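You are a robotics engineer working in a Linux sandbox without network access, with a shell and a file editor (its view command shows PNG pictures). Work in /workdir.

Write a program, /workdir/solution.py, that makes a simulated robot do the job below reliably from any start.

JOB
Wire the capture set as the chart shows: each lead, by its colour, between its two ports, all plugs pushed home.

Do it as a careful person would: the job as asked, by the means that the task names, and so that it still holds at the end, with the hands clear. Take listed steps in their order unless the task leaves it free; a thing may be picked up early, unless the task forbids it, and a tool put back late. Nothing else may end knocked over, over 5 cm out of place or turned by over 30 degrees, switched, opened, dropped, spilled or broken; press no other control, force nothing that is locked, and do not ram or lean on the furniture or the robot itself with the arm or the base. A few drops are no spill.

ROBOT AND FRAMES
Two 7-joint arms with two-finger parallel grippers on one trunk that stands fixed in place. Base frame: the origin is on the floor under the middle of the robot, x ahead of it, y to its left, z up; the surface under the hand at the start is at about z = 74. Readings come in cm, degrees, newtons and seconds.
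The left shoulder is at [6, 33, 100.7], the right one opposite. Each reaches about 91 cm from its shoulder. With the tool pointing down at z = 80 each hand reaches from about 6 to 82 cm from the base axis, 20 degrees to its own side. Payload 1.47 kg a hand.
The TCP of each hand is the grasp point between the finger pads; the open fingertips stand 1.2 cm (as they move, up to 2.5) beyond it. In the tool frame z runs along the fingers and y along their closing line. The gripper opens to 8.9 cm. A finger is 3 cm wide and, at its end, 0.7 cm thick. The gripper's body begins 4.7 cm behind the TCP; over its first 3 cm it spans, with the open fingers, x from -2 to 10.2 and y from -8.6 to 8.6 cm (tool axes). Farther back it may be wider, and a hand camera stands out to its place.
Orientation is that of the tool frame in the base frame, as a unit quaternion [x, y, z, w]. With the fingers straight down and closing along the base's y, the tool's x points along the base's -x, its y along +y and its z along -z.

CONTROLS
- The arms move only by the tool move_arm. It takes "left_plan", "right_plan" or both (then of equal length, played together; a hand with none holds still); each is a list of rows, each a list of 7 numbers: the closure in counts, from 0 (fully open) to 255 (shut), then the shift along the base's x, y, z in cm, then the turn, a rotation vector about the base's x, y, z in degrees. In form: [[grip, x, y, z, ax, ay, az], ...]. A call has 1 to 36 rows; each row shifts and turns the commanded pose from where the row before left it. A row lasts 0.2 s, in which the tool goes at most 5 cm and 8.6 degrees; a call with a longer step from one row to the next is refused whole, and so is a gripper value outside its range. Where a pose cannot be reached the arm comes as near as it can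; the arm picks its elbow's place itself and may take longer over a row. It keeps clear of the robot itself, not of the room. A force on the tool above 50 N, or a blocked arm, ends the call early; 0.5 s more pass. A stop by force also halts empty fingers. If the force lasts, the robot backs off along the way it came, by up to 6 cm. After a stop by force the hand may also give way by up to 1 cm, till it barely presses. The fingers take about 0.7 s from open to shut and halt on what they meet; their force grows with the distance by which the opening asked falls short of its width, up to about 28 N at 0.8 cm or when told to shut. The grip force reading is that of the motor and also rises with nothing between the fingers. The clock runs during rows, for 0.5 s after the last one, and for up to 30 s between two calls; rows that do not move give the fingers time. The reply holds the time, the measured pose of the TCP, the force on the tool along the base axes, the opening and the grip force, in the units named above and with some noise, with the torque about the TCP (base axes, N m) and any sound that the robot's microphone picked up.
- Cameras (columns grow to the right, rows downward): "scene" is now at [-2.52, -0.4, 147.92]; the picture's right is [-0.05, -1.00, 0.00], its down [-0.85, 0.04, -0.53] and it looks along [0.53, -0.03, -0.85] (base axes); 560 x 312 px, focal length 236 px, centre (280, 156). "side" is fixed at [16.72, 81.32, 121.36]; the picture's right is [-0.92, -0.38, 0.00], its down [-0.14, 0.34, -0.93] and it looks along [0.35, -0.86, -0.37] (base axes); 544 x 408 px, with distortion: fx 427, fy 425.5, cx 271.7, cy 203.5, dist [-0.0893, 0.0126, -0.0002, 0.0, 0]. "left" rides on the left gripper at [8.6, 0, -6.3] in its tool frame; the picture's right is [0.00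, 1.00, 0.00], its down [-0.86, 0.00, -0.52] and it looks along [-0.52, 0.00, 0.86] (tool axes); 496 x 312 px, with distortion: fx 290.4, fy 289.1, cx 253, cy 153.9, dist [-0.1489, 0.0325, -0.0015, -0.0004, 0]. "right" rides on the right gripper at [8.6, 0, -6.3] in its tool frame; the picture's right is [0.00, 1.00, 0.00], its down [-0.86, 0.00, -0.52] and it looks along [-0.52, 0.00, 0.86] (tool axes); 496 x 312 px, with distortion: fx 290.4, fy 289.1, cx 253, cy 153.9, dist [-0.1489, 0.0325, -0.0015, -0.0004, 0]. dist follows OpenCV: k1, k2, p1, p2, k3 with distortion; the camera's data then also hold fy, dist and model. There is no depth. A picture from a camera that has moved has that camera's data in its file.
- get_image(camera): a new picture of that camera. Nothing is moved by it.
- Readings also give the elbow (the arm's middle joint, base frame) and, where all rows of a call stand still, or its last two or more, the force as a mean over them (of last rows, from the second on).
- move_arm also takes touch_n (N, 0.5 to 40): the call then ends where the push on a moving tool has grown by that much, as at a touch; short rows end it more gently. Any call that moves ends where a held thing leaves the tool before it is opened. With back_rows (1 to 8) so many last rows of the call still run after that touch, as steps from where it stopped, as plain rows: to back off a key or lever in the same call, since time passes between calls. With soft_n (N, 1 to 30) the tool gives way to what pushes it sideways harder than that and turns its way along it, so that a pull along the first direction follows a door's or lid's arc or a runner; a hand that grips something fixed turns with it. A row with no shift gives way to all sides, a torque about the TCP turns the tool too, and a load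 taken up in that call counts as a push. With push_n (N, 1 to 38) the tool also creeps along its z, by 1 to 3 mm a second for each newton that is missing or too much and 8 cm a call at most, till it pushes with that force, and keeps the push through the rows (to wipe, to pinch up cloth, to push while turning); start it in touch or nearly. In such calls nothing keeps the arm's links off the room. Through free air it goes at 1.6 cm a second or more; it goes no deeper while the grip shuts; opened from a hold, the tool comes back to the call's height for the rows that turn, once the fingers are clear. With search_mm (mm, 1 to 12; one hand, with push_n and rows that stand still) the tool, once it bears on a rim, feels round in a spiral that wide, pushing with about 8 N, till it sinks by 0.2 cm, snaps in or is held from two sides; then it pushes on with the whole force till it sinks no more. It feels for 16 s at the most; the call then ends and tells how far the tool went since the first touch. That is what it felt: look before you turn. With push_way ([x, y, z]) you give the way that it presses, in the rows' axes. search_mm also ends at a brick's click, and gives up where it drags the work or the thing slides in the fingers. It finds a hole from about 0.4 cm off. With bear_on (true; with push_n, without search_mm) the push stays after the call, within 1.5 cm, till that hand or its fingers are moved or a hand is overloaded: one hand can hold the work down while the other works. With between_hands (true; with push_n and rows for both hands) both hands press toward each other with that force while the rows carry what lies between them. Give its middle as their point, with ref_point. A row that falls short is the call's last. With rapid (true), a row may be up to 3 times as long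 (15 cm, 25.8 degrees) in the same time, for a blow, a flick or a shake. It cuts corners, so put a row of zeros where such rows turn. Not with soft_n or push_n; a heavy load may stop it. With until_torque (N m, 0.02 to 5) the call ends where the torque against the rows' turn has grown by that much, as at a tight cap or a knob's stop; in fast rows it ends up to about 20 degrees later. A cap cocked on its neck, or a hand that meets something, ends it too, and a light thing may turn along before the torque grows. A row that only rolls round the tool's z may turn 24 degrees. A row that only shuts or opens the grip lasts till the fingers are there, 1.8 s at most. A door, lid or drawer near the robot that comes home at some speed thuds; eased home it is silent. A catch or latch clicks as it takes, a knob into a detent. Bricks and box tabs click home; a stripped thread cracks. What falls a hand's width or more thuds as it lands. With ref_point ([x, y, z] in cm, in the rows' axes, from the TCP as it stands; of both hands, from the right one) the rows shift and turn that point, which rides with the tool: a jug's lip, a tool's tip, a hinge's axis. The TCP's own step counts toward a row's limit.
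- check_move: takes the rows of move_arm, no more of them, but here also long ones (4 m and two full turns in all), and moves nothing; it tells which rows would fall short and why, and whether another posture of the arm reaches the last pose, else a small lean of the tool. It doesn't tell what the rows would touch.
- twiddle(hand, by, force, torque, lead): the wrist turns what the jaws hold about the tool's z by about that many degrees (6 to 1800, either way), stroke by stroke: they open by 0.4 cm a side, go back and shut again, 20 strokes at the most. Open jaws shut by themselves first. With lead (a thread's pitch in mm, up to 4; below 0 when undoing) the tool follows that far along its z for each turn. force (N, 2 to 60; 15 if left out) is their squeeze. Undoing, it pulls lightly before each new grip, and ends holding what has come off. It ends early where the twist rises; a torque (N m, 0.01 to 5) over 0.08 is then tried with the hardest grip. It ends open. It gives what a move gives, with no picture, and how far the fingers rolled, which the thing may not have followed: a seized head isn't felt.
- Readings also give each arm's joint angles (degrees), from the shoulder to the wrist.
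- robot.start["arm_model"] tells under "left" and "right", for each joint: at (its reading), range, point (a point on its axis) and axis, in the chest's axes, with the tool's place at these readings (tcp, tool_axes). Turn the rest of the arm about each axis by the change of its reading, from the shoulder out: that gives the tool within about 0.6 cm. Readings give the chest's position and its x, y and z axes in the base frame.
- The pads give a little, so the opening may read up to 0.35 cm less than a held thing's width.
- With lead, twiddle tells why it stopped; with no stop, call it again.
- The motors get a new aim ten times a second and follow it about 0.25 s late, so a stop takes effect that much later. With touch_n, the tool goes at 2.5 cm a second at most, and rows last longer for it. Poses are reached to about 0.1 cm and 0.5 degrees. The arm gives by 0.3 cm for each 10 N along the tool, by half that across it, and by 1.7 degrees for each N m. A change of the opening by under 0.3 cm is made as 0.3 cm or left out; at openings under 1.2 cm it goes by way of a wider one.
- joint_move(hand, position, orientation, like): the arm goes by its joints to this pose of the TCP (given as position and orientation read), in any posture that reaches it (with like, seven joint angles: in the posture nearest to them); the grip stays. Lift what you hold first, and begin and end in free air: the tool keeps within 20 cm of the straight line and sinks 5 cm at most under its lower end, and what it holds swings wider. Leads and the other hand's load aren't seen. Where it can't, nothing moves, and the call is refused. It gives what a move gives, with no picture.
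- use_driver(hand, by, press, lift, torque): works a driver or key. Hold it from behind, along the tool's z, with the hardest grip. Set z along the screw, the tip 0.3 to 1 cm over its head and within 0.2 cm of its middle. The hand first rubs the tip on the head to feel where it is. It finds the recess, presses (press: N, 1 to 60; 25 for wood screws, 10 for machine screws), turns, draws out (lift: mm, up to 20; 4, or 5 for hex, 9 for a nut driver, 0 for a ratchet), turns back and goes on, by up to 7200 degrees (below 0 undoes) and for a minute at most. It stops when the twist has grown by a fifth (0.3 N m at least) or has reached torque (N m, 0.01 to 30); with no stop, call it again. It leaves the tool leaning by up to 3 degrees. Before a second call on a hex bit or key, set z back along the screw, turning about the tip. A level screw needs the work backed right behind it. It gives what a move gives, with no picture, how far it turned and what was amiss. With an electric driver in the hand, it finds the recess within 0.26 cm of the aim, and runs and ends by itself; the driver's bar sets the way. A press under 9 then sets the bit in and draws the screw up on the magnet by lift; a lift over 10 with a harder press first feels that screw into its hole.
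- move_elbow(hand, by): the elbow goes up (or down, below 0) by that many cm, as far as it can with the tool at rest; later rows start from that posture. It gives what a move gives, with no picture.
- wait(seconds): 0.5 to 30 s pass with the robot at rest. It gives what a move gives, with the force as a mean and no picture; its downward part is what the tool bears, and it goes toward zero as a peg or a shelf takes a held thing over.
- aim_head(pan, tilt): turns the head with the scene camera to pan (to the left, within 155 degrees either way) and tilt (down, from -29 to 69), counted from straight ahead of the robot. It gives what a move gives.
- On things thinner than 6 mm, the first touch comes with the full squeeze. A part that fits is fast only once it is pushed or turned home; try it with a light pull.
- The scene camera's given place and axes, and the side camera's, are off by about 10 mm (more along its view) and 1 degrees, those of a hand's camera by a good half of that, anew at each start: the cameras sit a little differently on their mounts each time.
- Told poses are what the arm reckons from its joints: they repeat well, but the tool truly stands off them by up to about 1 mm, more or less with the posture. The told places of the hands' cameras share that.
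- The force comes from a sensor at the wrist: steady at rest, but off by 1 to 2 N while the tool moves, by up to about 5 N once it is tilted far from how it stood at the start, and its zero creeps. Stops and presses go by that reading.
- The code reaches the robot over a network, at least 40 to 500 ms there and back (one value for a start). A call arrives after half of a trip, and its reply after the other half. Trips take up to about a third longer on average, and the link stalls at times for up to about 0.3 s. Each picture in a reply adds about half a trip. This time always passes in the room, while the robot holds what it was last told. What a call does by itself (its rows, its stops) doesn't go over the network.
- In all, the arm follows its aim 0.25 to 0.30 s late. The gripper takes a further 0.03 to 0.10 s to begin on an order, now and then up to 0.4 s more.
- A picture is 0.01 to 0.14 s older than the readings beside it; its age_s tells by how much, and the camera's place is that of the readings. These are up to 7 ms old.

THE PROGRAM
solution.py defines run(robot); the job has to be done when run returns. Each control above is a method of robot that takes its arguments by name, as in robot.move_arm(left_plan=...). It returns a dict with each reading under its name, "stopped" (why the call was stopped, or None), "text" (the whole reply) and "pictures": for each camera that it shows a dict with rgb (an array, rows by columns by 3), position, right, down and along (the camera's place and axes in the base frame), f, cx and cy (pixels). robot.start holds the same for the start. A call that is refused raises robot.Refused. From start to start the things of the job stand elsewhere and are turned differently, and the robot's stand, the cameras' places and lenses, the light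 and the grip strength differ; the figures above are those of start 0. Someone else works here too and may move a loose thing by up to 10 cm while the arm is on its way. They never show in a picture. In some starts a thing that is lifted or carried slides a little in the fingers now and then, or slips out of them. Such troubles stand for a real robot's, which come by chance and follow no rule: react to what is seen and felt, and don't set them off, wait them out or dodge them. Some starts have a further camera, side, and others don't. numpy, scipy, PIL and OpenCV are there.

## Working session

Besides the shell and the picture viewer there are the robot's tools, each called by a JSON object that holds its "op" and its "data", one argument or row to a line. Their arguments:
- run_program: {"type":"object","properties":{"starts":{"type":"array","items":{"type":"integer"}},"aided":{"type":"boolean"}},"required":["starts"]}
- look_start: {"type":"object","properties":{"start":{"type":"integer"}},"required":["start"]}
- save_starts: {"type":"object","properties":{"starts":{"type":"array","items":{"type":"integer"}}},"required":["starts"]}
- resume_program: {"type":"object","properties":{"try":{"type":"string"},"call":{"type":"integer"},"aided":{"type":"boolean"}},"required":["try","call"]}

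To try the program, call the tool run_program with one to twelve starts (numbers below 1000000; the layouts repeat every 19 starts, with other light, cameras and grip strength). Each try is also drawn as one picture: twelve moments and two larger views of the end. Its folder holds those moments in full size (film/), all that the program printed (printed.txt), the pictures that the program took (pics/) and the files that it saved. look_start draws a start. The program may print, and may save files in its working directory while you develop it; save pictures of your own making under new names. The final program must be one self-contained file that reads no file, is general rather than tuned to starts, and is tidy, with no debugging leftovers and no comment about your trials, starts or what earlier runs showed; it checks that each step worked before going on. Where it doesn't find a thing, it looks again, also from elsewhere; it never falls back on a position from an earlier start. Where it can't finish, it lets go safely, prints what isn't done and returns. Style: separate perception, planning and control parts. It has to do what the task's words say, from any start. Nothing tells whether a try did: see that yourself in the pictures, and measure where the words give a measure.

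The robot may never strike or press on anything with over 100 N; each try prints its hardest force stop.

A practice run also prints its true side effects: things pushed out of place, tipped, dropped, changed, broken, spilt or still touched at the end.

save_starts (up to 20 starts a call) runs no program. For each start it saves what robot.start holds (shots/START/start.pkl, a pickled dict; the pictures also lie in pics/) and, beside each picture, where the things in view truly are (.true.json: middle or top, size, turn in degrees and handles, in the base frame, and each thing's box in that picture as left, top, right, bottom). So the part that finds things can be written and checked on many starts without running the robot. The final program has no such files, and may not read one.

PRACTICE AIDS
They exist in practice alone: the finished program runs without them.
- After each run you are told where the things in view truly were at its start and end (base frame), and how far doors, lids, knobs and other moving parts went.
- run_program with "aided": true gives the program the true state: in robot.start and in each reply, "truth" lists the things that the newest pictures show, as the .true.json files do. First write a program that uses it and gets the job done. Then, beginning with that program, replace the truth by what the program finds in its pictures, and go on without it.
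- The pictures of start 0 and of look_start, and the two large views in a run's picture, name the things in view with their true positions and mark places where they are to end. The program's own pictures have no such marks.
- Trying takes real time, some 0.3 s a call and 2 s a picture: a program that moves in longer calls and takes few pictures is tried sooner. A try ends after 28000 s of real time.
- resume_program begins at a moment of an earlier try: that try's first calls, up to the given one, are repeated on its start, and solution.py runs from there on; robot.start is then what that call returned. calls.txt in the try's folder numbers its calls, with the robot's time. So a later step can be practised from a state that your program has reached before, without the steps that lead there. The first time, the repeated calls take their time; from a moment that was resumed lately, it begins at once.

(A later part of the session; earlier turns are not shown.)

```bash
cd /workdir && cat src/d_leads.py
```

```text
# ======================================================================================
# Perception: the bench and the leads on it
# ======================================================================================


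@dataclass
class Plug:
    """A plug: the middle of its moulded body, and the way its tip points."""
    kind: Kind
    centre: np.ndarray
    yaw: float

    @property
    def tail(self):
        return self.centre - heading(self.yaw) * (self.kind.length / 2 + BOOT_LENGTH)

    @property
    def area(self):
        half = self.kind.length / 2
        return placed(patch((-half, half + self.kind.tip), (-self.kind.width / 2, self.kind.width / 2), 0.4),
                      self.centre, self.yaw)


@dataclass
class Lead:
    """A lead as it lies: its plugs, and its cable's course from the first of them to the second."""
    colour: str
    plugs: list
    cable: np.ndarray

    @property
    def middle(self):
        return self.cable[len(self.cable) // 2]

    @property
    def area(self):
        return np.vstack([self.cable] + [plug.area for plug in self.plugs])


class Bench:
    """A map of the bench from above, kept up from the newest views."""
    STEP = 0.2
    CORNER = np.array([0.0, -70.0])

    def __init__(self, height):
        x, y = np.mgrid[0:80:self.STEP, 0:140:self.STEP] + self.CORNER[:, None, None]
        self.cells = np.dstack([x, y, np.zeros_like(x)])
        self.shares = {colour: np.zeros_like(x) for colour in KINDS}
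        self.bare = np.zeros_like(x)
        self.set_height(height)

    def set_height(self, height):
        self.height = height
        self.cells[..., 2] = height + CABLE_LEVEL

    def update(self, view, centre, radius):
        """Takes over what the view shows within a radius."""
        fresh = (np.linalg.norm(self.cells[..., :2] - centre[:2], axis=2) < radius) & view.sees(self.cells)
        self.bare[fresh] = view.sample(view.bare, self.cells[fresh])
        for colour, share in self.shares.items():
            share[fresh] = view.sample(view.shares[colour], self.cells[fresh])

    def read(self, layer, points):
        index = (np.asarray(points)[..., :2] - self.CORNER) / self.STEP
        return ndimage.map_coordinates(layer, [index[..., 0], index[..., 1]], order=1)

    def coloured(self, colours):
        return np.max([np.zeros_like(self.bare)] + [self.shares[colour] for colour in colours], axis=0)

    def slender(self, colour):
        """The shares of a colour, without things of that colour that are broader than any plug."""
        depth = self.distance_to(ndimage.gaussian_filter(self.shares[colour], 1.5) < 0.3)
        broad = ndimage.binary_propagation(depth > 2.2, mask=depth > 0.6)
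        return self.shares[colour] * (self.distance_to(broad) > 1.2)

    def distance_to(self, mask):
        return ndimage.distance_transform_edt(~mask) * self.STEP

    def distance_from(self, points):
        return cKDTree(points[:, :2]).query(self.cells[..., :2], distance_upper_bound=3)[0]

    def forget(self, lead):
        """Wipes a lead off the map, as it no longer lies there."""
        self.shares[lead.colour][:] = 0
        self.bare[self.distance_from(lead.area) < 1.5] = 1

    def clutter(self, leads):
        """Where there is something else than bare bench, thin cables and these leads."""
        taken = self.bare < 0.5
        for lead in leads:
            taken &= self.distance_from(lead.area) > 1.0
        return ndimage.binary_opening(taken, np.ones((6, 6)))

    def back_edge(self):
        """The x at which the widest strip of bare bench ends."""
        middle = np.abs(self.cells[0, :, 1]) < 12
        strips = ndimage.label(self.bare[:, middle].mean(1) > 0.4)[0]
        return self.cells[strips == 1 + np.bincount(strips)[1:].argmax(), 0, 0].max()


def find_plugs(bench, colour):
    """The plugs of this colour that the map shows, the clearest first."""
    kind = KINDS[colour]
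    own = np.minimum(bench.slender(colour) / 0.75, 1)
    perhaps = np.maximum(own, 0.7 * np.minimum(bench.coloured(set(KINDS) - {colour}) / 0.4, 1))
    long, wide = kind.length / 2, kind.width / 2
    body = patch((-long + 0.2, long - 0.2), (-wide + 0.15, wide - 0.15), 0.3)
    boot = patch((-long - BOOT_LENGTH - 0.4, -long - 0.4), (0, 0))
    around = np.vstack([patch((-long - 0.5, long + 0.5), (y, y), 0.4) for y in (-wide - 0.45, wide + 0.45)]
                       + [patch((long + 0.5, long + 0.9), (-wide, wide), 0.4)])

    solid = ndimage.gaussian_filter(own, 0.45 / bench.STEP)
    peaks = (solid == ndimage.maximum_filter(solid, 9)) & (solid > 0.55)
    found = []
    for peak in bench.cells[peaks]:
        centres = (peak + patch((-1, 1), (-1, 1)))[:, None]

        def likeness(yaw):
            on_body, on_boot, beside = (bench.read(layer, placed(part, centres, yaw)).mean(1)
                                        for layer, part in ((perhaps, body), (perhaps, boot), (own, around)))
            score = 0.7 * on_body + 0.3 * on_boot - beside
            return score.max(), yaw, centres[score >= score.max() - 0.01].mean((0, 1))

        found.append(max(map(likeness, range(-180, 180, 6)), key=lambda match: match[0]))
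    plugs = []
    for score, yaw, centre in sorted(found, key=lambda match: -match[0]):
        if score > 0.6 and all(np.linalg.norm((centre - plug.centre)[:2]) > 1.3 for plug in plugs):
            plugs.append(Plug(kind, np.array([*centre[:2], bench.height + kind.height / 2]), yaw))
    return plugs


class Courses:
    """The smooth courses that a cable of one colour may take over the map, as a graph whose nodes
    are a cell and a direction."""
    MOVES = np.array(sorted(((a, b) for a in range(-2, 3) for b in range(-2, 3) if np.gcd(a, b) == 1), key=bearing))

    def __init__(self, bench, colour):
        self.bench = bench
        own = ndimage.gaussian_filter(bench.slender(colour), 0.7)
        hidden = ndimage.maximum_filter(bench.coloured(set(KINDS) - {colour}), 3) > 0.2
        self.doubt = 1 - np.maximum(0.8 * np.minimum(own / 0.25, 1) + 0.2 * own, 0.5 * hidden)
        near = np.pad((bench.distance_to(own > 0.1) < np.where(hidden, 2.5, 1.0))[2:-2, 2:-2], 2)
        index = np.where(near, np.cumsum(near).reshape(near.shape) - 1, -1)
        cells, count = np.argwhere(near), len(self.MOVES)
        self.points = bench.cells[near]
        self.plain = np.flatnonzero(own[near] > 0.2)
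        edges = []
        for k, move in enumerate(self.MOVES):
            reached = index[tuple((cells + move).T)]
            begin = np.flatnonzero(reached >= 0)
            doubt = (self.doubt[near][begin] + self.doubt[near][reached[begin]]) / 2
            cost = np.linalg.norm(move) * bench.STEP * (0.3 + 2 * doubt)
            edges += [(cost + 0.15 * abs(turn), begin * count + (k + turn) % count, reached[begin] * count + k)
                      for turn in (-1, 0, 1)]
        cost, begin, end = map(np.concatenate, zip(*edges))
        self.graph = csr_matrix((cost, (begin, end)), shape=(len(cells) * count,) * 2)

    def from_plug(self, plug):
        """The cheapest courses from a plug's tail to every node: their costs and each node's forerunner."""
        cell = np.linalg.norm((self.points - plug.tail)[:, :2], axis=1).argmin()
        backward = np.flatnonzero(unit(self.MOVES) @ heading(plug.yaw)[:2] < -0.6)
        costs, forerunners, _ = dijkstra(self.graph, indices=cell * len(self.MOVES) + backward,
                                         return_predecessors=True, min_only=True)
        return costs.reshape(-1, len(self.MOVES)), forerunners

    def between(self, first, second):
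        """Courses from one plug to the other, each by way of another point that has the colour."""
        count = len(self.MOVES)
        totals = first[0] + np.roll(second[0], count // 2, axis=1)
        remaining = self.plain[np.argsort(totals[self.plain].min(1))]
        while len(remaining) and np.isfinite(totals[remaining[0]].min()):
            cell, k = remaining[0], totals[remaining[0]].argmin()
            nodes = (self.back_from(first[1], cell * count + k)[::-1]
                     + self.back_from(second[1], cell * count + (k + count // 2) % count)[1:])
            points = self.points[np.array(nodes) // count]
            remaining = remaining[cKDTree(points).query(self.points[remaining])[0] > 0.7]
            yield evenly_spaced(ndimage.gaussian_filter1d(points, 1.5, axis=0, mode="nearest"), CABLE_STEP)

    @staticmethod
    def back_from(forerunners, node):
        nodes = [node]
        while forerunners[nodes[-1]] >= 0:
            nodes.append(forerunners[nodes[-1]])
        return nodes


def find_lead(bench, colour):
    """The lead of this colour, if the map shows both its plugs and the cable between them."""
    plugs = find_plugs(bench, colour)[:5]
    if len(plugs) < 2:
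        return None
    courses = Courses(bench, colour)
    coloured = bench.shares[colour] > 0.2
    best, least = None, np.inf
    for (first, a), (second, b) in itertools.combinations([(plug, courses.from_plug(plug)) for plug in plugs], 2):
        for cable in courses.between(a, b):
            doubt, misfit = bench.read(courses.doubt, cable).mean(), abs(len(cable) * CABLE_STEP - CABLE_LENGTH)
            if doubt > 0.45 or misfit > 7:
                continue
            lead = Lead(colour, [first, second], cable)
            away = cKDTree(lead.area[:, :2]).query(bench.cells[coloured][:, :2])[0]
            left_over = (away > 0.6) & (away < 6)
            fault = 10 * doubt + 0.3 * misfit + bench.shares[colour][coloured][left_over].sum() * bench.STEP ** 2
            if fault < least:
                best, least = lead, fault
    return best


SIDEWAYS = np.arange(-1.2, 1.21, 0.05)


def crosswise(cable):
    return unit(np.cross(UP, np.gradient(cable, axis=0)))


def across(view, colour, cable):
    """The shares of a colour on a short line across a cable's course, at each of its points."""
    return view.sample(view.shares[colour], cable[:, None] + SIDEWAYS[:, None] * crosswise(cable)[:, None])


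def followed(view, lead, centre):
    """The lead with its cable, near a centre, shifted sideways to where a near view shows it; None
    if the view shows it elsewhere."""
    ridge = ndimage.gaussian_filter(across(view, lead.colour, lead.cable), (2, 3), mode="nearest")
    ridge *= np.exp(-SIDEWAYS ** 2 / 3)
    near = np.linalg.norm(lead.cable - centre, axis=1) < 5
    shown = near & (ridge.max(1) > 0.2)
    if shown.sum() < 0.7 * near.sum():
        return None
    shifts = np.interp(np.arange(len(near)), np.flatnonzero(shown), SIDEWAYS[ridge.argmax(1)][shown])
    return Lead(lead.colour, lead.plugs, lead.cable + ndimage.gaussian_filter1d(shifts, 2)[:, None] * crosswise(lead.cable))


def meeting_points(lead, other):
    """The points of a lead at which another one touches or crosses it."""
    return lead.area[cKDTree(other.area[:, :2]).query(lead.area[:, :2])[0] < 0.5]


def showing(view, lead, other):
    """How much of a lead's width a near view shows where it meets another: the upper one shows in full."""
    cable = evenly_spaced(lead.cable, 0.1)
    widths = (across(view, lead.colour, cable) > 0.3).sum(1)
    seen, neighbour = view.sees(cable), cKDTree(other.area[:, :2])
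    meeting = seen & (neighbour.query(cable[:, :2])[0] < 1.0)
    share = widths[meeting].min() / max(np.median(widths[seen]), 1) if meeting.any() else 1.0
    plug_met = any(neighbour.query(plug.area[:, :2])[0].min() < 0.4 for plug in lead.plugs)
    return min(share, 0.5 if plug_met else 1.0)


def body_corners(kind):
    """The corners of a plug's moulded body in its own axes."""
    angles = np.radians(np.arange(0, 360, 30))
    section = np.c_[np.cos(angles), np.sin(angles)] if kind.round_port else [(1, 1), (1, -1), (-1, 1), (-1, -1)]
    return np.array([(x, y, z) for x in (-1, 1) for y, z in section]) * [kind.length, kind.width, kind.height] / 2


def fit_plug(view, colour, plug):
    """The plug moved in its level so that its outline fits a near view, and the share of that
    outline which is amiss."""
    body = body_corners(plug.kind)
    boot = body_corners(Kind(BOOT_LENGTH, 0.65, 0.65, 0, True)) - [(plug.kind.length + BOOT_LENGTH) / 2, 0, 0]
    size = view.focal[0] / np.linalg.norm(plug.centre - view.origin)

    def outside(pose, part, pixels):
        edges = ConvexHull(view.project(placed(part, plug.centre + [*pose[:2], 0], plug.yaw + pose[2]))).equations
        return (pixels @ edges[:, :2].T + edges[:, 2]).max(1) / size

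    pose = np.zeros(3)
    pixels = (view.project(plug.centre) + np.mgrid[-4 * size:4 * size, -4 * size:4 * size].reshape(2, -1).T).round()
    for blur in (0.25, 0.08):
        near = pixels[outside(pose, body, pixels) < 0.6]
        seen = np.clip(4 * read_pixels(view.shares[colour], near) - 1.7, 0, 1)

        def misses(trial):
            return 0.5 - 0.5 * np.tanh(np.minimum(outside(trial, body, near), outside(trial, boot, near)) / blur) - seen

        fit = least_squares(misses, pose, x_scale=[1, 1, 30], diff_step=1e-3, max_nfev=30)
        pose = fit.x
    fitted = Plug(plug.kind, plug.centre + [*pose[:2], 0], plug.yaw + pose[2])
    return fitted, (np.abs(fit.fun) > 0.7).sum() / max((fit.fun + seen > 0.5).sum(), 1)



def seated_plug(colour, port):
    kind = KINDS[colour]
    return Plug(kind, port.place - [kind.length / 2, 0, 0], 0.0)


def standing_out(view, colour, port):
    """How far a near view shows a plug of this colour to stand out of a port; None if none is in it."""
    seated = seated_plug(colour, port)
    fitted, amiss = fit_plug(view, colour, seated)
    out, aside, _ = seated.centre - fitted.centre
    DEBUG.append(('seat', out, aside, fitted.yaw, amiss))
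    return out if amiss < 0.35 and abs(aside) < 0.4 and abs(fitted.yaw) < 15 and -0.5 < out < seated.kind.tip else None
```

```bash
cd /workdir && cat src/e_plan.py
```

```text
# ======================================================================================
# Planning: postures
# ======================================================================================


def within_reach(side, points, way=-UP):
    """Whether this hand, pointing that way, reaches the points."""
    span = np.linalg.norm(points - way * WRIST_BEHIND_TCP - SHOULDER * [1, SIDES[side], 1], axis=-1)
    return (span > WRIST_REACH[0]) & (span < WRIST_REACH[1])


class Kinematics:
    """An arm's joints. Postures are sought that stay well inside the joints' ranges."""
    EASY_LOW = np.array([-60, -90, -15, 25, -100, -30, -150.0])
    EASY_HIGH = np.array([130, 90, -15, 160, 100, 150, 150.0])

    def __init__(self, model, chest_position, chest_axes):
        chest_axes = np.array(chest_axes, float)
        self.zero = np.array(model["at"], float)
        self.points = np.array(model["point"]) @ chest_axes + chest_position
        self.axes = unit(np.array(model["axis"]) @ chest_axes)
        self.tcp = np.array(model["tcp"]) @ chest_axes + chest_position
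        self.tool = (np.array(model["tool_axes"]) @ chest_axes).T
        self.low, self.high = np.array(model["range"], float).T + [[5], [-5]]
        self.low[2], self.high[2] = -60, 30

    def forward(self, angles):
        turns = Rotation.from_rotvec(self.axes * (angles - self.zero)[:, None], degrees=True).as_matrix()
        position, frame = self.tcp, self.tool
        for turn, point in zip(turns[::-1], self.points[::-1]):
            position, frame = point + turn @ (position - point), turn @ frame
        return position, frame

    def solve(self, pose, seed):
        """The posture for a pose near a seed, and its effort: over 100 where it falls short."""
        goal = pose[1].as_matrix()

        def misses(angles):
            position, frame = self.forward(angles)
            strain = (angles - np.clip(angles, self.EASY_LOW, self.EASY_HIGH)) * [1, 1, 0.3, 1, 1, 1, 1]
            return np.r_[position - pose[0], 10 * (frame - goal).ravel(), 0.01 * strain]

        fit = least_squares(misses, np.clip(seed, self.low + 1, self.high - 1), bounds=(self.low, self.high),
                            x_scale=30, ftol=1e-4, max_nfev=40)
        return fit.x, 300 * np.abs(fit.fun[:12]).max() + 100 * np.linalg.norm(fit.fun[12:])

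    def course(self, poses):
        """The posture to begin in for going through the poses, and the greatest effort on the way."""
        courses = []
        for roll in (-120, 0, 120):
            first, effort = self.solve(poses[0], np.array([45, 0, -15, 100, 0, 90, roll], float))
            angles = first
            for pose in poses[1:] if effort < 100 else []:
                angles, next_effort = self.solve(pose, angles)
                effort = max(effort, next_effort)
            courses.append((first, effort))
        return min(courses, key=lambda course: course[1])


def camera_pose(place, yaw, tilt):
    """The tool's pose that puts its camera at a place, looking tilt degrees ahead of straight down."""
    rotation = tool_rotation(yaw, tilt - 31)
    return place - rotation.apply(CAMERA_ORIGIN), rotation


# ======================================================================================
# Planning: grasps
# ======================================================================================

PLUG_PITCH = 15.0
PLUG_PLAY = 1.2
PLUG_SAG = 0.12
HANG = 20.5
LAID_REACH = 17.7
LAID_SPREAD = 9.0


def plug_grasp(plug):
    """The tool's pose that holds a plug from behind, the fingers just short of its front and its underside."""
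    lean = np.radians(PLUG_PITCH)
    ahead = FINGERTIP * np.sin(lean) + FINGER_HALF_WIDTH * np.cos(lean)
    below = FINGERTIP * np.cos(lean) + FINGER_HALF_WIDTH * np.sin(lean)
    offset = [plug.kind.length / 2 - 0.35 - ahead, 0, below + 0.13 - plug.kind.height / 2]
    return placed(offset, plug.centre, plug.yaw), tool_rotation(plug.yaw, PLUG_PITCH)


def home_grasp(colour, port):
    """The tool's pose that holds a plug home in its port."""
    position, rotation = plug_grasp(seated_plug(colour, port))
    return position + UP * PLUG_SAG, rotation


def hands_for_plug(colour, plug, port):
    poses = plug_grasp(plug), home_grasp(colour, port)
    return {side for side in SIDES if all(within_reach(side, at, turn.apply([0, 0, 1])) for at, turn in poses)}


def finger_zone(plug):
    """The part of the bench that has to be bare for taking a plug."""
    side = (plug.kind.width + PLUG_PLAY) / 2 + FINGER_THICKNESS
    return placed(patch((-2.2, 2.0), (-side, side), 0.5), plug.centre, plug.yaw)


def overhead_cost(bench, from_clutter, point, yaw, gap):
    """How badly the gripper's body and camera crowd other things when the fingers are down at a point."""
    side = 4.6 + 0.45 * gap
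    outline = np.vstack([patch((-2, 2), (-side, side), 1), patch((-10.2, -2), (-2.5, 2.5), 1)])
    room = bench.read(from_clutter, placed(outline, point, yaw))
    return 3 * max(1.2 - room.min(), 0) + 0.5 * (room < 0.1).sum()


@dataclass
class Pinch:
    """A place to take a cable: inward heads into its bend; quarter is the tool's yaw from there."""
    point: np.ndarray
    inward: float
    quarter: float
    gap: float
    off_middle: float
    cost: float

    @property
    def yaw(self):
        return self.inward + self.quarter

    def pose(self, height):
        """The tool's pose with the fingertips this far above the bench."""
        return self.point + UP * (height + FINGERTIP - CABLE_LEVEL), tool_rotation(self.yaw)


def find_pinches(bench, lead, clutter):
    """Places near the middle of a lead's cable where the fingers find room, the best first."""
    from_clutter = bench.distance_to(clutter)
    from_others = bench.distance_to(clutter | (bench.coloured(set(KINDS) - {lead.colour}) > 0.3))
    middle, span = len(lead.cable) // 2, int(FINGER_HALF_WIDTH / CABLE_STEP)
    own, pinches = cKDTree(lead.cable[:, :2]), []
    for k in range(max(middle - 40, 2 * span), min(middle + 41, len(lead.cable) - 2 * span), 2):
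        chord = lead.cable[[k - span, k + span]]
        point, along = (chord.mean(0) + lead.cable[k]) / 2, bearing(chord[1] - chord[0])
        bend = lead.cable[max(k - 4 * span, 0):k + 4 * span + 1].mean(0) - point
        inward = along + 90 * np.sign(bend @ heading(along + 90) + 1e-9)
        far = cKDTree(np.delete(lead.area, np.s_[max(k - 5 * span, 0):min(k + 5 * span, len(lead.cable))], 0)[:, :2])
        off_middle = abs(k - middle) * CABLE_STEP
        for gap in (1.4, 1.8, 2.2):
            jaws = patch((-FINGER_HALF_WIDTH, FINGER_HALF_WIDTH), (-gap / 2 - FINGER_THICKNESS, gap / 2 + FINGER_THICKNESS), 0.1)
            tips, jaws = (placed(part, point, along)[:, :2] for part in (jaws[np.abs(jaws[:, 1]) > gap / 2 - 0.05], jaws))
            room = min(bench.read(from_others, jaws).min(), far.query(jaws)[0].min() - CABLE_RADIUS)
            own_room = own.query(tips)[0].min() - CABLE_RADIUS
            for quarter in (90, -90):
                cost = (0.4 * off_middle + 8 * max(0.5 - room, 0) + 8 * max(0.2 - own_room, 0) - 0.5 * own_room
                        + overhead_cost(bench, from_clutter, point, inward + quarter, gap))
                pinches.append(Pinch(point, inward, quarter, gap, off_middle, cost))
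    return sorted(pinches, key=lambda pinch: pinch.cost)


@dataclass
class Site:
    """A place to lay a lead: where the middle of its cable comes to lie, and the way its plugs point."""
    point: np.ndarray
    yaw: float


def carry_course(lead, pinch, site, turn):
    """The tool's poses for peeling a lead off the bench, taking it over, and laying it down plugs
    first. turn is the angle by which the tool swings on the way."""
    yaw, start, end = pinch.yaw, pinch.pose(0)[0], site.point + UP * (FINGERTIP - CABLE_RADIUS)
    to_plugs = (np.mean([plug.centre for plug in lead.plugs], axis=0) - pinch.point) * [1, 1, 0]
    top = HANG + pinch.off_middle + 5 + max(CABLE_LENGTH - 1 - len(lead.cable) * CABLE_STEP, 0)
    peel = [(start + to_plugs * share + UP * top * height, tool_rotation(yaw))
            for share, height in ((0.15, 0.37), (0.5, 0.76), (0.6, 1))]
    radius = LAID_REACH + 0.3 + pinch.off_middle
    end = end - heading(site.yaw) * np.clip(pinch.off_middle - 4, 0, 2)
    hang = end + heading(site.yaw) * (radius - 1) + UP * top
    over = [(peel[-1][0] + (hang - peel[-1][0]) * share, tool_rotation(yaw + turn * share)) for share in (0.25, 0.5, 0.75, 1)]
    lay = [(end + heading(site.yaw) * radius * (1 - np.cos(angle)) + UP * ((radius + 1) * np.sin(angle) + 0.4), over[-1][1])
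           for angle in np.radians([88, 75, 60, 45, 30, 15, 0])]
    return peel, over, lay


# ======================================================================================
# Planning: the order of work
# ======================================================================================


def plain_lead(colour, plugs):
    """A lead whose cable lies in a plain U behind two plugs."""
    first, second = (plug.tail for plug in plugs)
    depth = (CABLE_LENGTH - 0.5 * np.linalg.norm(first - second)) / 2
    angles = np.linspace(0, np.pi, 60)[:, None]
    cable = ((first + second) / 2 + np.cos(angles) * (first - second) / 2
             - np.abs(np.sin(angles)) ** 0.8 * depth * heading(plugs[0].yaw))
    return Lead(colour, plugs, evenly_spaced(cable, CABLE_STEP))


def laid_lead(colour, site):
    return plain_lead(colour, [Plug(KINDS[colour], placed([LAID_REACH - 0.4, side * LAID_SPREAD / 2, 0], site.point, site.yaw), site.yaw)
                               for side in (1, -1)])


def distance(first, second):
    return cKDTree(first[:, :2]).query(second[:, :2])[0].min()


def hands_for_site(site):
    poses = site.point + np.array([UP * FINGERTIP, heading(site.yaw) * LAID_REACH + UP * (HANG + 8)])
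    return {side for side in SIDES if within_reach(side, poses).all()}


def find_sites(bench, ports, clutter):
    """Places for laying a lead: lanes that head for the ports, and places crosswise beside them."""
    face, left, right = ports[0].place[0], ports[0].place[1], ports[-1].place[1]
    level = bench.height + CABLE_RADIUS
    from_clutter = bench.distance_to(clutter)

    def usable(site):
        return (hands_for_site(site) and bench.read(from_clutter, laid_lead("blue", site).area).min() > 2
                and min(overhead_cost(bench, from_clutter, site.point, site.yaw + quarter, 2.2) for quarter in (90, -90)) == 0)

    sites = [Site(np.array([face - 28, y, level]), 0.0) for y in np.arange(right - 2, left + 1, 2.0)]
    for side, end in ((1, left), (-1, right)):
        for beyond, yaw in ((0, 90), (3, 90), (7, 90), (24, -90), (28, -90), (33, -90)):
            choices = [Site(np.array([face - back, end + side * beyond, level]), side * yaw) for back in (23.5, 22, 20.5)]
            sites += list(filter(usable, choices))[:1]
    return list(filter(usable, sites))


def pairing(lead, ports):
    """Which plug goes to which port, and which first: the one that leads the way, so that its cable
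    is not drawn across the other."""
    pairs = list(zip(sorted(lead.plugs, key=lambda plug: -plug.centre[1]), ports))
    return pairs if sum(port.place[1] - plug.centre[1] for plug, port in pairs) > 0 else pairs[::-1]


class Order:
    """Finds the cheapest run of carries and wirings that gets the loose leads into their ports.

    A state tells for each loose lead where it is: where it lies now, at a site, or wired. covers
    holds the colours of an upper and a lower lead; surcharges are keyed by a colour and a deed.
    """
    HERE, WIRED = -1, -2

    def __init__(self, bench, leads, ports, clutter, sites, covers, surcharges):
        self.bench, self.leads, self.sites, self.covers, self.surcharges = bench, leads, sites, covers, surcharges
        self.from_clutter = bench.distance_to(clutter)
        self.from_fixed = bench.distance_to(clutter | (bench.coloured(set(KINDS) - {lead.colour for lead in leads}) > 0.3))
        self.ports = [ports[lead.colour] for lead in leads]
        for name in ("shape", "apart", "plug_room", "in_the_way", "wiring", "hindrance", "hands"):
            setattr(self, name, functools.cache(getattr(self, name)))

    def shape(self, k, at):
        colour = self.leads[k].colour
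        if at == self.WIRED:
            return plain_lead(colour, [seated_plug(colour, port) for port in self.ports[k]])
        return self.leads[k] if at == self.HERE else laid_lead(colour, self.sites[at])

    def apart(self, k, at, other, other_at):
        return distance(self.shape(k, at).area, self.shape(other, other_at).area)

    def plug_room(self, k, at, other=None, other_at=None):
        """The cost of taking a lead's plugs next to another lead, or next to what is fixed."""
        zone = np.vstack([finger_zone(plug) for plug in self.shape(k, at).plugs])
        room = self.bench.read(self.from_fixed, zone).min() if other is None else distance(self.shape(other, other_at).area, zone)
        return 6 * max(0.8 - room, 0) + (0 if at == self.HERE else 0.5 * max(2.3 - room, 0))

    def in_the_way(self, k, at, other, other_at):
        """Whether another loose lead lies where this one passes on its way to its ports."""
        swept = ConvexHull(np.vstack([self.shape(k, at).area, self.shape(k, self.WIRED).area])[:, :2]).equations
        return (self.shape(other, other_at).area[:, :2] @ swept[:, :2].T + swept[:, 2]).max(1).min() < 0.7

    def wiring(self, k, at):
        """The cost of wiring a lead from a place, apart from the other loose leads."""
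        lead = self.shape(k, at)
        pairs = (first, port), (second, _) = pairing(lead, self.ports[k])
        unreached = not all(hands_for_plug(lead.colour, *pair) for pair in pairs)
        stretch = np.linalg.norm(seated_plug(lead.colour, port).tail - second.tail)
        askew = max(abs(wrap(plug.yaw)) for plug in lead.plugs)
        inner = lead.cable[16:-16]
        cramped = min(distance(finger_zone(plug), np.vstack([inner, other.area])) for plug, other in ((first, second), (second, first)))
        overhead = sum(overhead_cost(self.bench, self.from_clutter, plug.centre - 2 * heading(plug.yaw), plug.yaw,
                                     plug.kind.width + PLUG_PLAY) for plug in lead.plugs)
        return (20 * unreached + overhead + 0.01 * stretch + 0.2 * max(stretch - 22, 0) + 0.03 * max(askew - 40, 0)
                + 6 * max(0.6 - cramped, 0) + self.plug_room(k, at) + self.surcharges[lead.colour, "wire"] * (at == self.HERE))

    def hindrance(self, k, other):
        """The cost of lifting a lead while another still lies where it does now."""
        lead, neighbour = self.leads[k], self.leads[other]
        return 4.0 * ((neighbour.colour, lead.colour) in self.covers) + 0.7 * (distance(neighbour.area, lead.middle[None]) < 2.5)

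    def hands(self, k, at):
        if at != self.HERE:
            return hands_for_site(self.sites[at])
        cable = self.leads[k].cable
        near_middle = cable[len(cable) // 2 - 20:len(cable) // 2 + 21] + UP * FINGERTIP
        return {side for side in SIDES if within_reach(side, near_middle).sum() > 4}

    def steps(self, state):
        """The steps that can follow a state: their costs, and which lead goes where."""
        for k, at in enumerate(state):
            if at == self.WIRED:
                continue
            others = [(j, place) for j, place in enumerate(state) if j != k]
            loose = [(j, place) for j, place in others if place != self.WIRED]
            yield (self.wiring(k, at) + sum(self.plug_room(k, at, *other) for other in others)
                   + 5 * sum(self.in_the_way(k, at, *other) for other in loose)), k, self.WIRED
            lift = 1.0
            if at == self.HERE:
                lift += self.surcharges[self.leads[k].colour, "carry"]
                lift += sum(self.hindrance(k, j) for j, place in loose if place == self.HERE)
            for site in range(len(self.sites)):
                room = min((self.apart(k, site, *other) for other in loose), default=9)
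                if site != at and room > 0.8 and self.hands(k, at) & self.hands(k, site):
                    yield lift + 0.25 * max(3 - room, 0), k, site

    def best(self):
        """The cheapest run of steps, each a lead and its site, or None for wiring it."""
        def least_left(state):
            return sum(min(self.wiring(k, at), 1.2) for k, at in enumerate(state) if at != self.WIRED)

        queue, done = [(0.0, 0.0, (self.HERE,) * len(self.leads), ())], set()
        while True:
            _, cost, state, run = heapq.heappop(queue)
            if set(state) == {self.WIRED}:
                DEBUG.append((round(float(cost), 2), len(done), run))
                return [(self.leads[k], None if to == self.WIRED else self.sites[to]) for k, to in run]
            if state not in done:
                done.add(state)
                for price, k, to in self.steps(state):
                    after = state[:k] + (to,) + state[k + 1:]
                    if after not in done:
                        heapq.heappush(queue, (cost + price + least_left(after), cost + price, after, run + ((k, to),)))
```

```bash
cd /workdir && cat src/f_arm.py
```

```text
# ======================================================================================
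# Control: one arm
# ======================================================================================


class Setback(Exception):
    """A step did not work; the job may go on after a fresh look."""


class Arm:
    """One arm with its gripper and its camera."""

    def __init__(self, robot, side):
        self.robot, self.side, self.reading = robot, side, robot.start
        self.kinematics = Kinematics(robot.start["arm_model"][side], robot.start["chest position"], robot.start["chest axes"])
        self.closure = 0.0
        self.parked = False
        self.mount_error = self.bench_chroma = None

    @property
    def position(self):
        return np.array(self.reading[f"{self.side}_position"])

    @property
    def rotation(self):
        return Rotation.from_quat(self.reading[f"{self.side}_orientation"])

    @property
    def gap(self):
        return self.reading[f"{self.side}_finger_gap"]

    def rows(self, poses, step, turn=8.0):
        """Rows that lead through the poses in straight lines."""
        position, rotation, rows = self.position, self.rotation, []
        for next_position, next_rotation in poses:
            shift, swing = next_position - position, (next_rotation * rotation.inv()).as_rotvec(degrees=True)
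            count = int(max(1, np.ceil(np.linalg.norm(shift) / step), np.ceil(np.linalg.norm(swing) / turn)))
            rows += [[self.closure, *map(float, shift / count), *map(float, swing / count)]] * count
            position, rotation = next_position, next_rotation
        return rows

    def still(self, count):
        return [[self.closure, 0, 0, 0, 0, 0, 0]] * count

    def play(self, rows, **options):
        """Plays rows; returns why they were stopped, if they were."""
        self.parked = False
        for first in range(0, len(rows), 36):
            self.reading = self.robot.move_arm(**{f"{self.side}_plan": rows[first:first + 36]}, **options)
            if self.reading["stopped"]:
                return self.reading["stopped"]
        return None

    def glide(self, *poses, step=3.0, rest=0):
        """Goes through poses in free air."""
        stopped = self.play(self.rows(poses, step) + self.still(rest))
        if stopped or np.linalg.norm(self.position - poses[-1][0]) > 0.8:
            raise Setback(f"the {self.side} hand did not get where it was sent: {stopped or 'out of reach'}")

    def shift(self, by, step=3.0):
        self.glide((self.position + by, self.rotation), step=step)

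    def feel_to(self, pose, step=0.3, force=3.0):
        """Goes slowly to a pose; tells whether it touched something on the way."""
        return bool(self.play(self.rows([pose], step), touch_n=force))

    def can_follow(self, poses):
        reply = self.robot.check_move(**{f"{self.side}_plan": self.rows(poses, 100, 180)})
        return f"{self.side} hand would fall short" not in reply

    def grip(self, gap):
        closure = float(np.interp(gap, [0, 1.56, 2.63, 3.67, 5.38, FULLY_OPEN], [255, 210, 180, 150, 100, 0]))
        if closure != self.closure:
            self.closure = closure
            self.play(self.still(2))

    @contextlib.contextmanager
    def holding(self):
        """While this lasts, a setback puts what is still held back where it was taken."""
        origin, rotation = self.position, self.rotation
        try:
            yield
        except Setback:
            self.play(self.still(4))
            if self.gap > 0.1:
                height = max(self.position[2], origin[2] + 6)
                self.play(self.rows([(np.r_[self.position[:2], height], self.rotation), (np.r_[origin[:2], height], rotation)], 2))
                self.feel_to((origin, rotation), step=0.5)
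            raise

    def push_in(self, search_mm):
        """Pushes the held plug into the port before it; tells whether it was heard to snap home."""
        self.play(self.still(3), push_n=25, push_way=[1, 0, 0], search_mm=search_mm)
        DEBUG.append(('push', self.position, self.reading.get('heard'), self.reading.get(f'the {self.side} tool went since the first touch'), (self.reading['stopped'] or '')[28:70]))
        return "snap" in str(self.reading.get("heard"))

    def is_near(self, pose, posture):
        angles = self.reading[f"{self.side}_joint angles"]
        return not self.parked and np.linalg.norm(self.position - pose[0]) < 6.5 and np.abs(angles - posture).max() < 45

    def travel(self, pose, posture):
        """Goes by the joints to a pose high above the bench."""
        self.parked = False
        try:
            self.reading = self.robot.joint_move(hand=self.side, position=pose[0].tolist(),
                                                 orientation=pose[1].as_quat().tolist(), like=posture.tolist())
        except self.robot.Refused as refusal:
            raise Setback(f"the {self.side} arm found no way: {refusal}") from refusal
        if self.reading["stopped"]:
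            raise Setback(f"the {self.side} arm was stopped: {self.reading['stopped']}")

    def picture(self):
        return self.robot.get_image(camera=self.side)["pictures"][self.side]

    def pictures_open_and_shut(self):
        pictures = {}
        for gap in (0, FULLY_OPEN) if self.closure > 127 else (FULLY_OPEN, 0):
            self.grip(gap)
            pictures[gap] = self.picture()
        return pictures[FULLY_OPEN], pictures[0]

    def view(self, picture=None):
        return View(picture or self.picture(), self.mount_error, self.bench_chroma)


class Hands:
    """The two arms: one works at a time, while the other waits high up at its own side."""

    def __init__(self, robot, bench):
        self.arms = [Arm(robot, side) for side in SIDES]
        self.bench = bench

    @property
    def safe_height(self):
        return self.bench.height + 19

    def rise(self, arm):
        if arm.position[2] < self.safe_height - 1:
            arm.shift(UP * (self.safe_height - arm.position[2]))

    def park(self, arm):
        if not arm.parked:
            self.rise(arm)
            pose = np.array([27.0, 42 * SIDES[arm.side], 136]), tool_rotation(70 * SIDES[arm.side])
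            arm.travel(pose, arm.kinematics.course([pose])[0])
            arm.parked = True

    def above(self, pose):
        return np.array([*pose[0][:2], max(pose[0][2], self.safe_height)]), pose[1]

    def ways(self, courses):
        """The ways to go through one of these courses of poses, the easiest first: each an arm, the
        course's number and the posture to begin in."""
        found = []
        for arm, (number, poses) in itertools.product(self.arms, enumerate(courses)):
            posture, effort = arm.kinematics.course([self.above(poses[0]), *poses])
            if effort < 100:
                found.append((effort + 15 * arm.parked, arm, number, posture))
        return [way[1:] for way in sorted(found, key=lambda way: way[0])]

    def bring(self, arm, pose, posture):
        """Brings an arm to a pose from above, with the other one out of its way."""
        for other in self.arms:
            if other is not arm:
                self.park(other)
        if arm.mount_error is None:
            self.calibrate(arm)
        if not arm.is_near(pose, posture):
            self.rise(arm)
            arm.travel(self.above(pose), posture)
        if np.linalg.norm(arm.position - pose[0]) > 0.3 or (pose[1] * arm.rotation.inv()).magnitude() > 0.03:
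            arm.glide(pose, rest=1)

    def go(self, *poses):
        """Brings the arm that does it most easily to one of these poses, and returns that arm."""
        for arm, number, posture in self.ways([[pose] for pose in poses]):
            self.bring(arm, poses[number], posture)
            return arm
        raise Setback("no arm reaches that place")

    def calibrate(self, arm):
        """Learns how an arm's camera sits and what colour the bench has in it, with the fingers seen
        against the bench."""
        for x, y in ((36, 0), (33, 8), (39, -8), (31, -14)):
            pose = np.array([x, y, self.bench.height + 34]), tool_rotation(0, -40)
            arm.travel(pose, arm.kinematics.course([pose])[0])
            pictures = arm.pictures_open_and_shut()
            arm.mount_error = find_mount_error(*pictures)
            if arm.mount_error is not None:
                arm.bench_chroma = bench_colour(past_the_fingers(*pictures), pose[0] - UP * 34)
                return
        raise Setback(f"the {arm.side} camera does not show its fingers clearly")

    def let_go(self):
        """Whatever went wrong: opens the fingers if they hold something, and gets clear."""
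        for arm in self.arms:
            if not arm.parked:
                arm.play(arm.still(1))
                if arm.closure == 255:
                    arm.grip(arm.gap + 1.0)
                arm.play(arm.rows([self.above((arm.position, arm.rotation))], 2))
```

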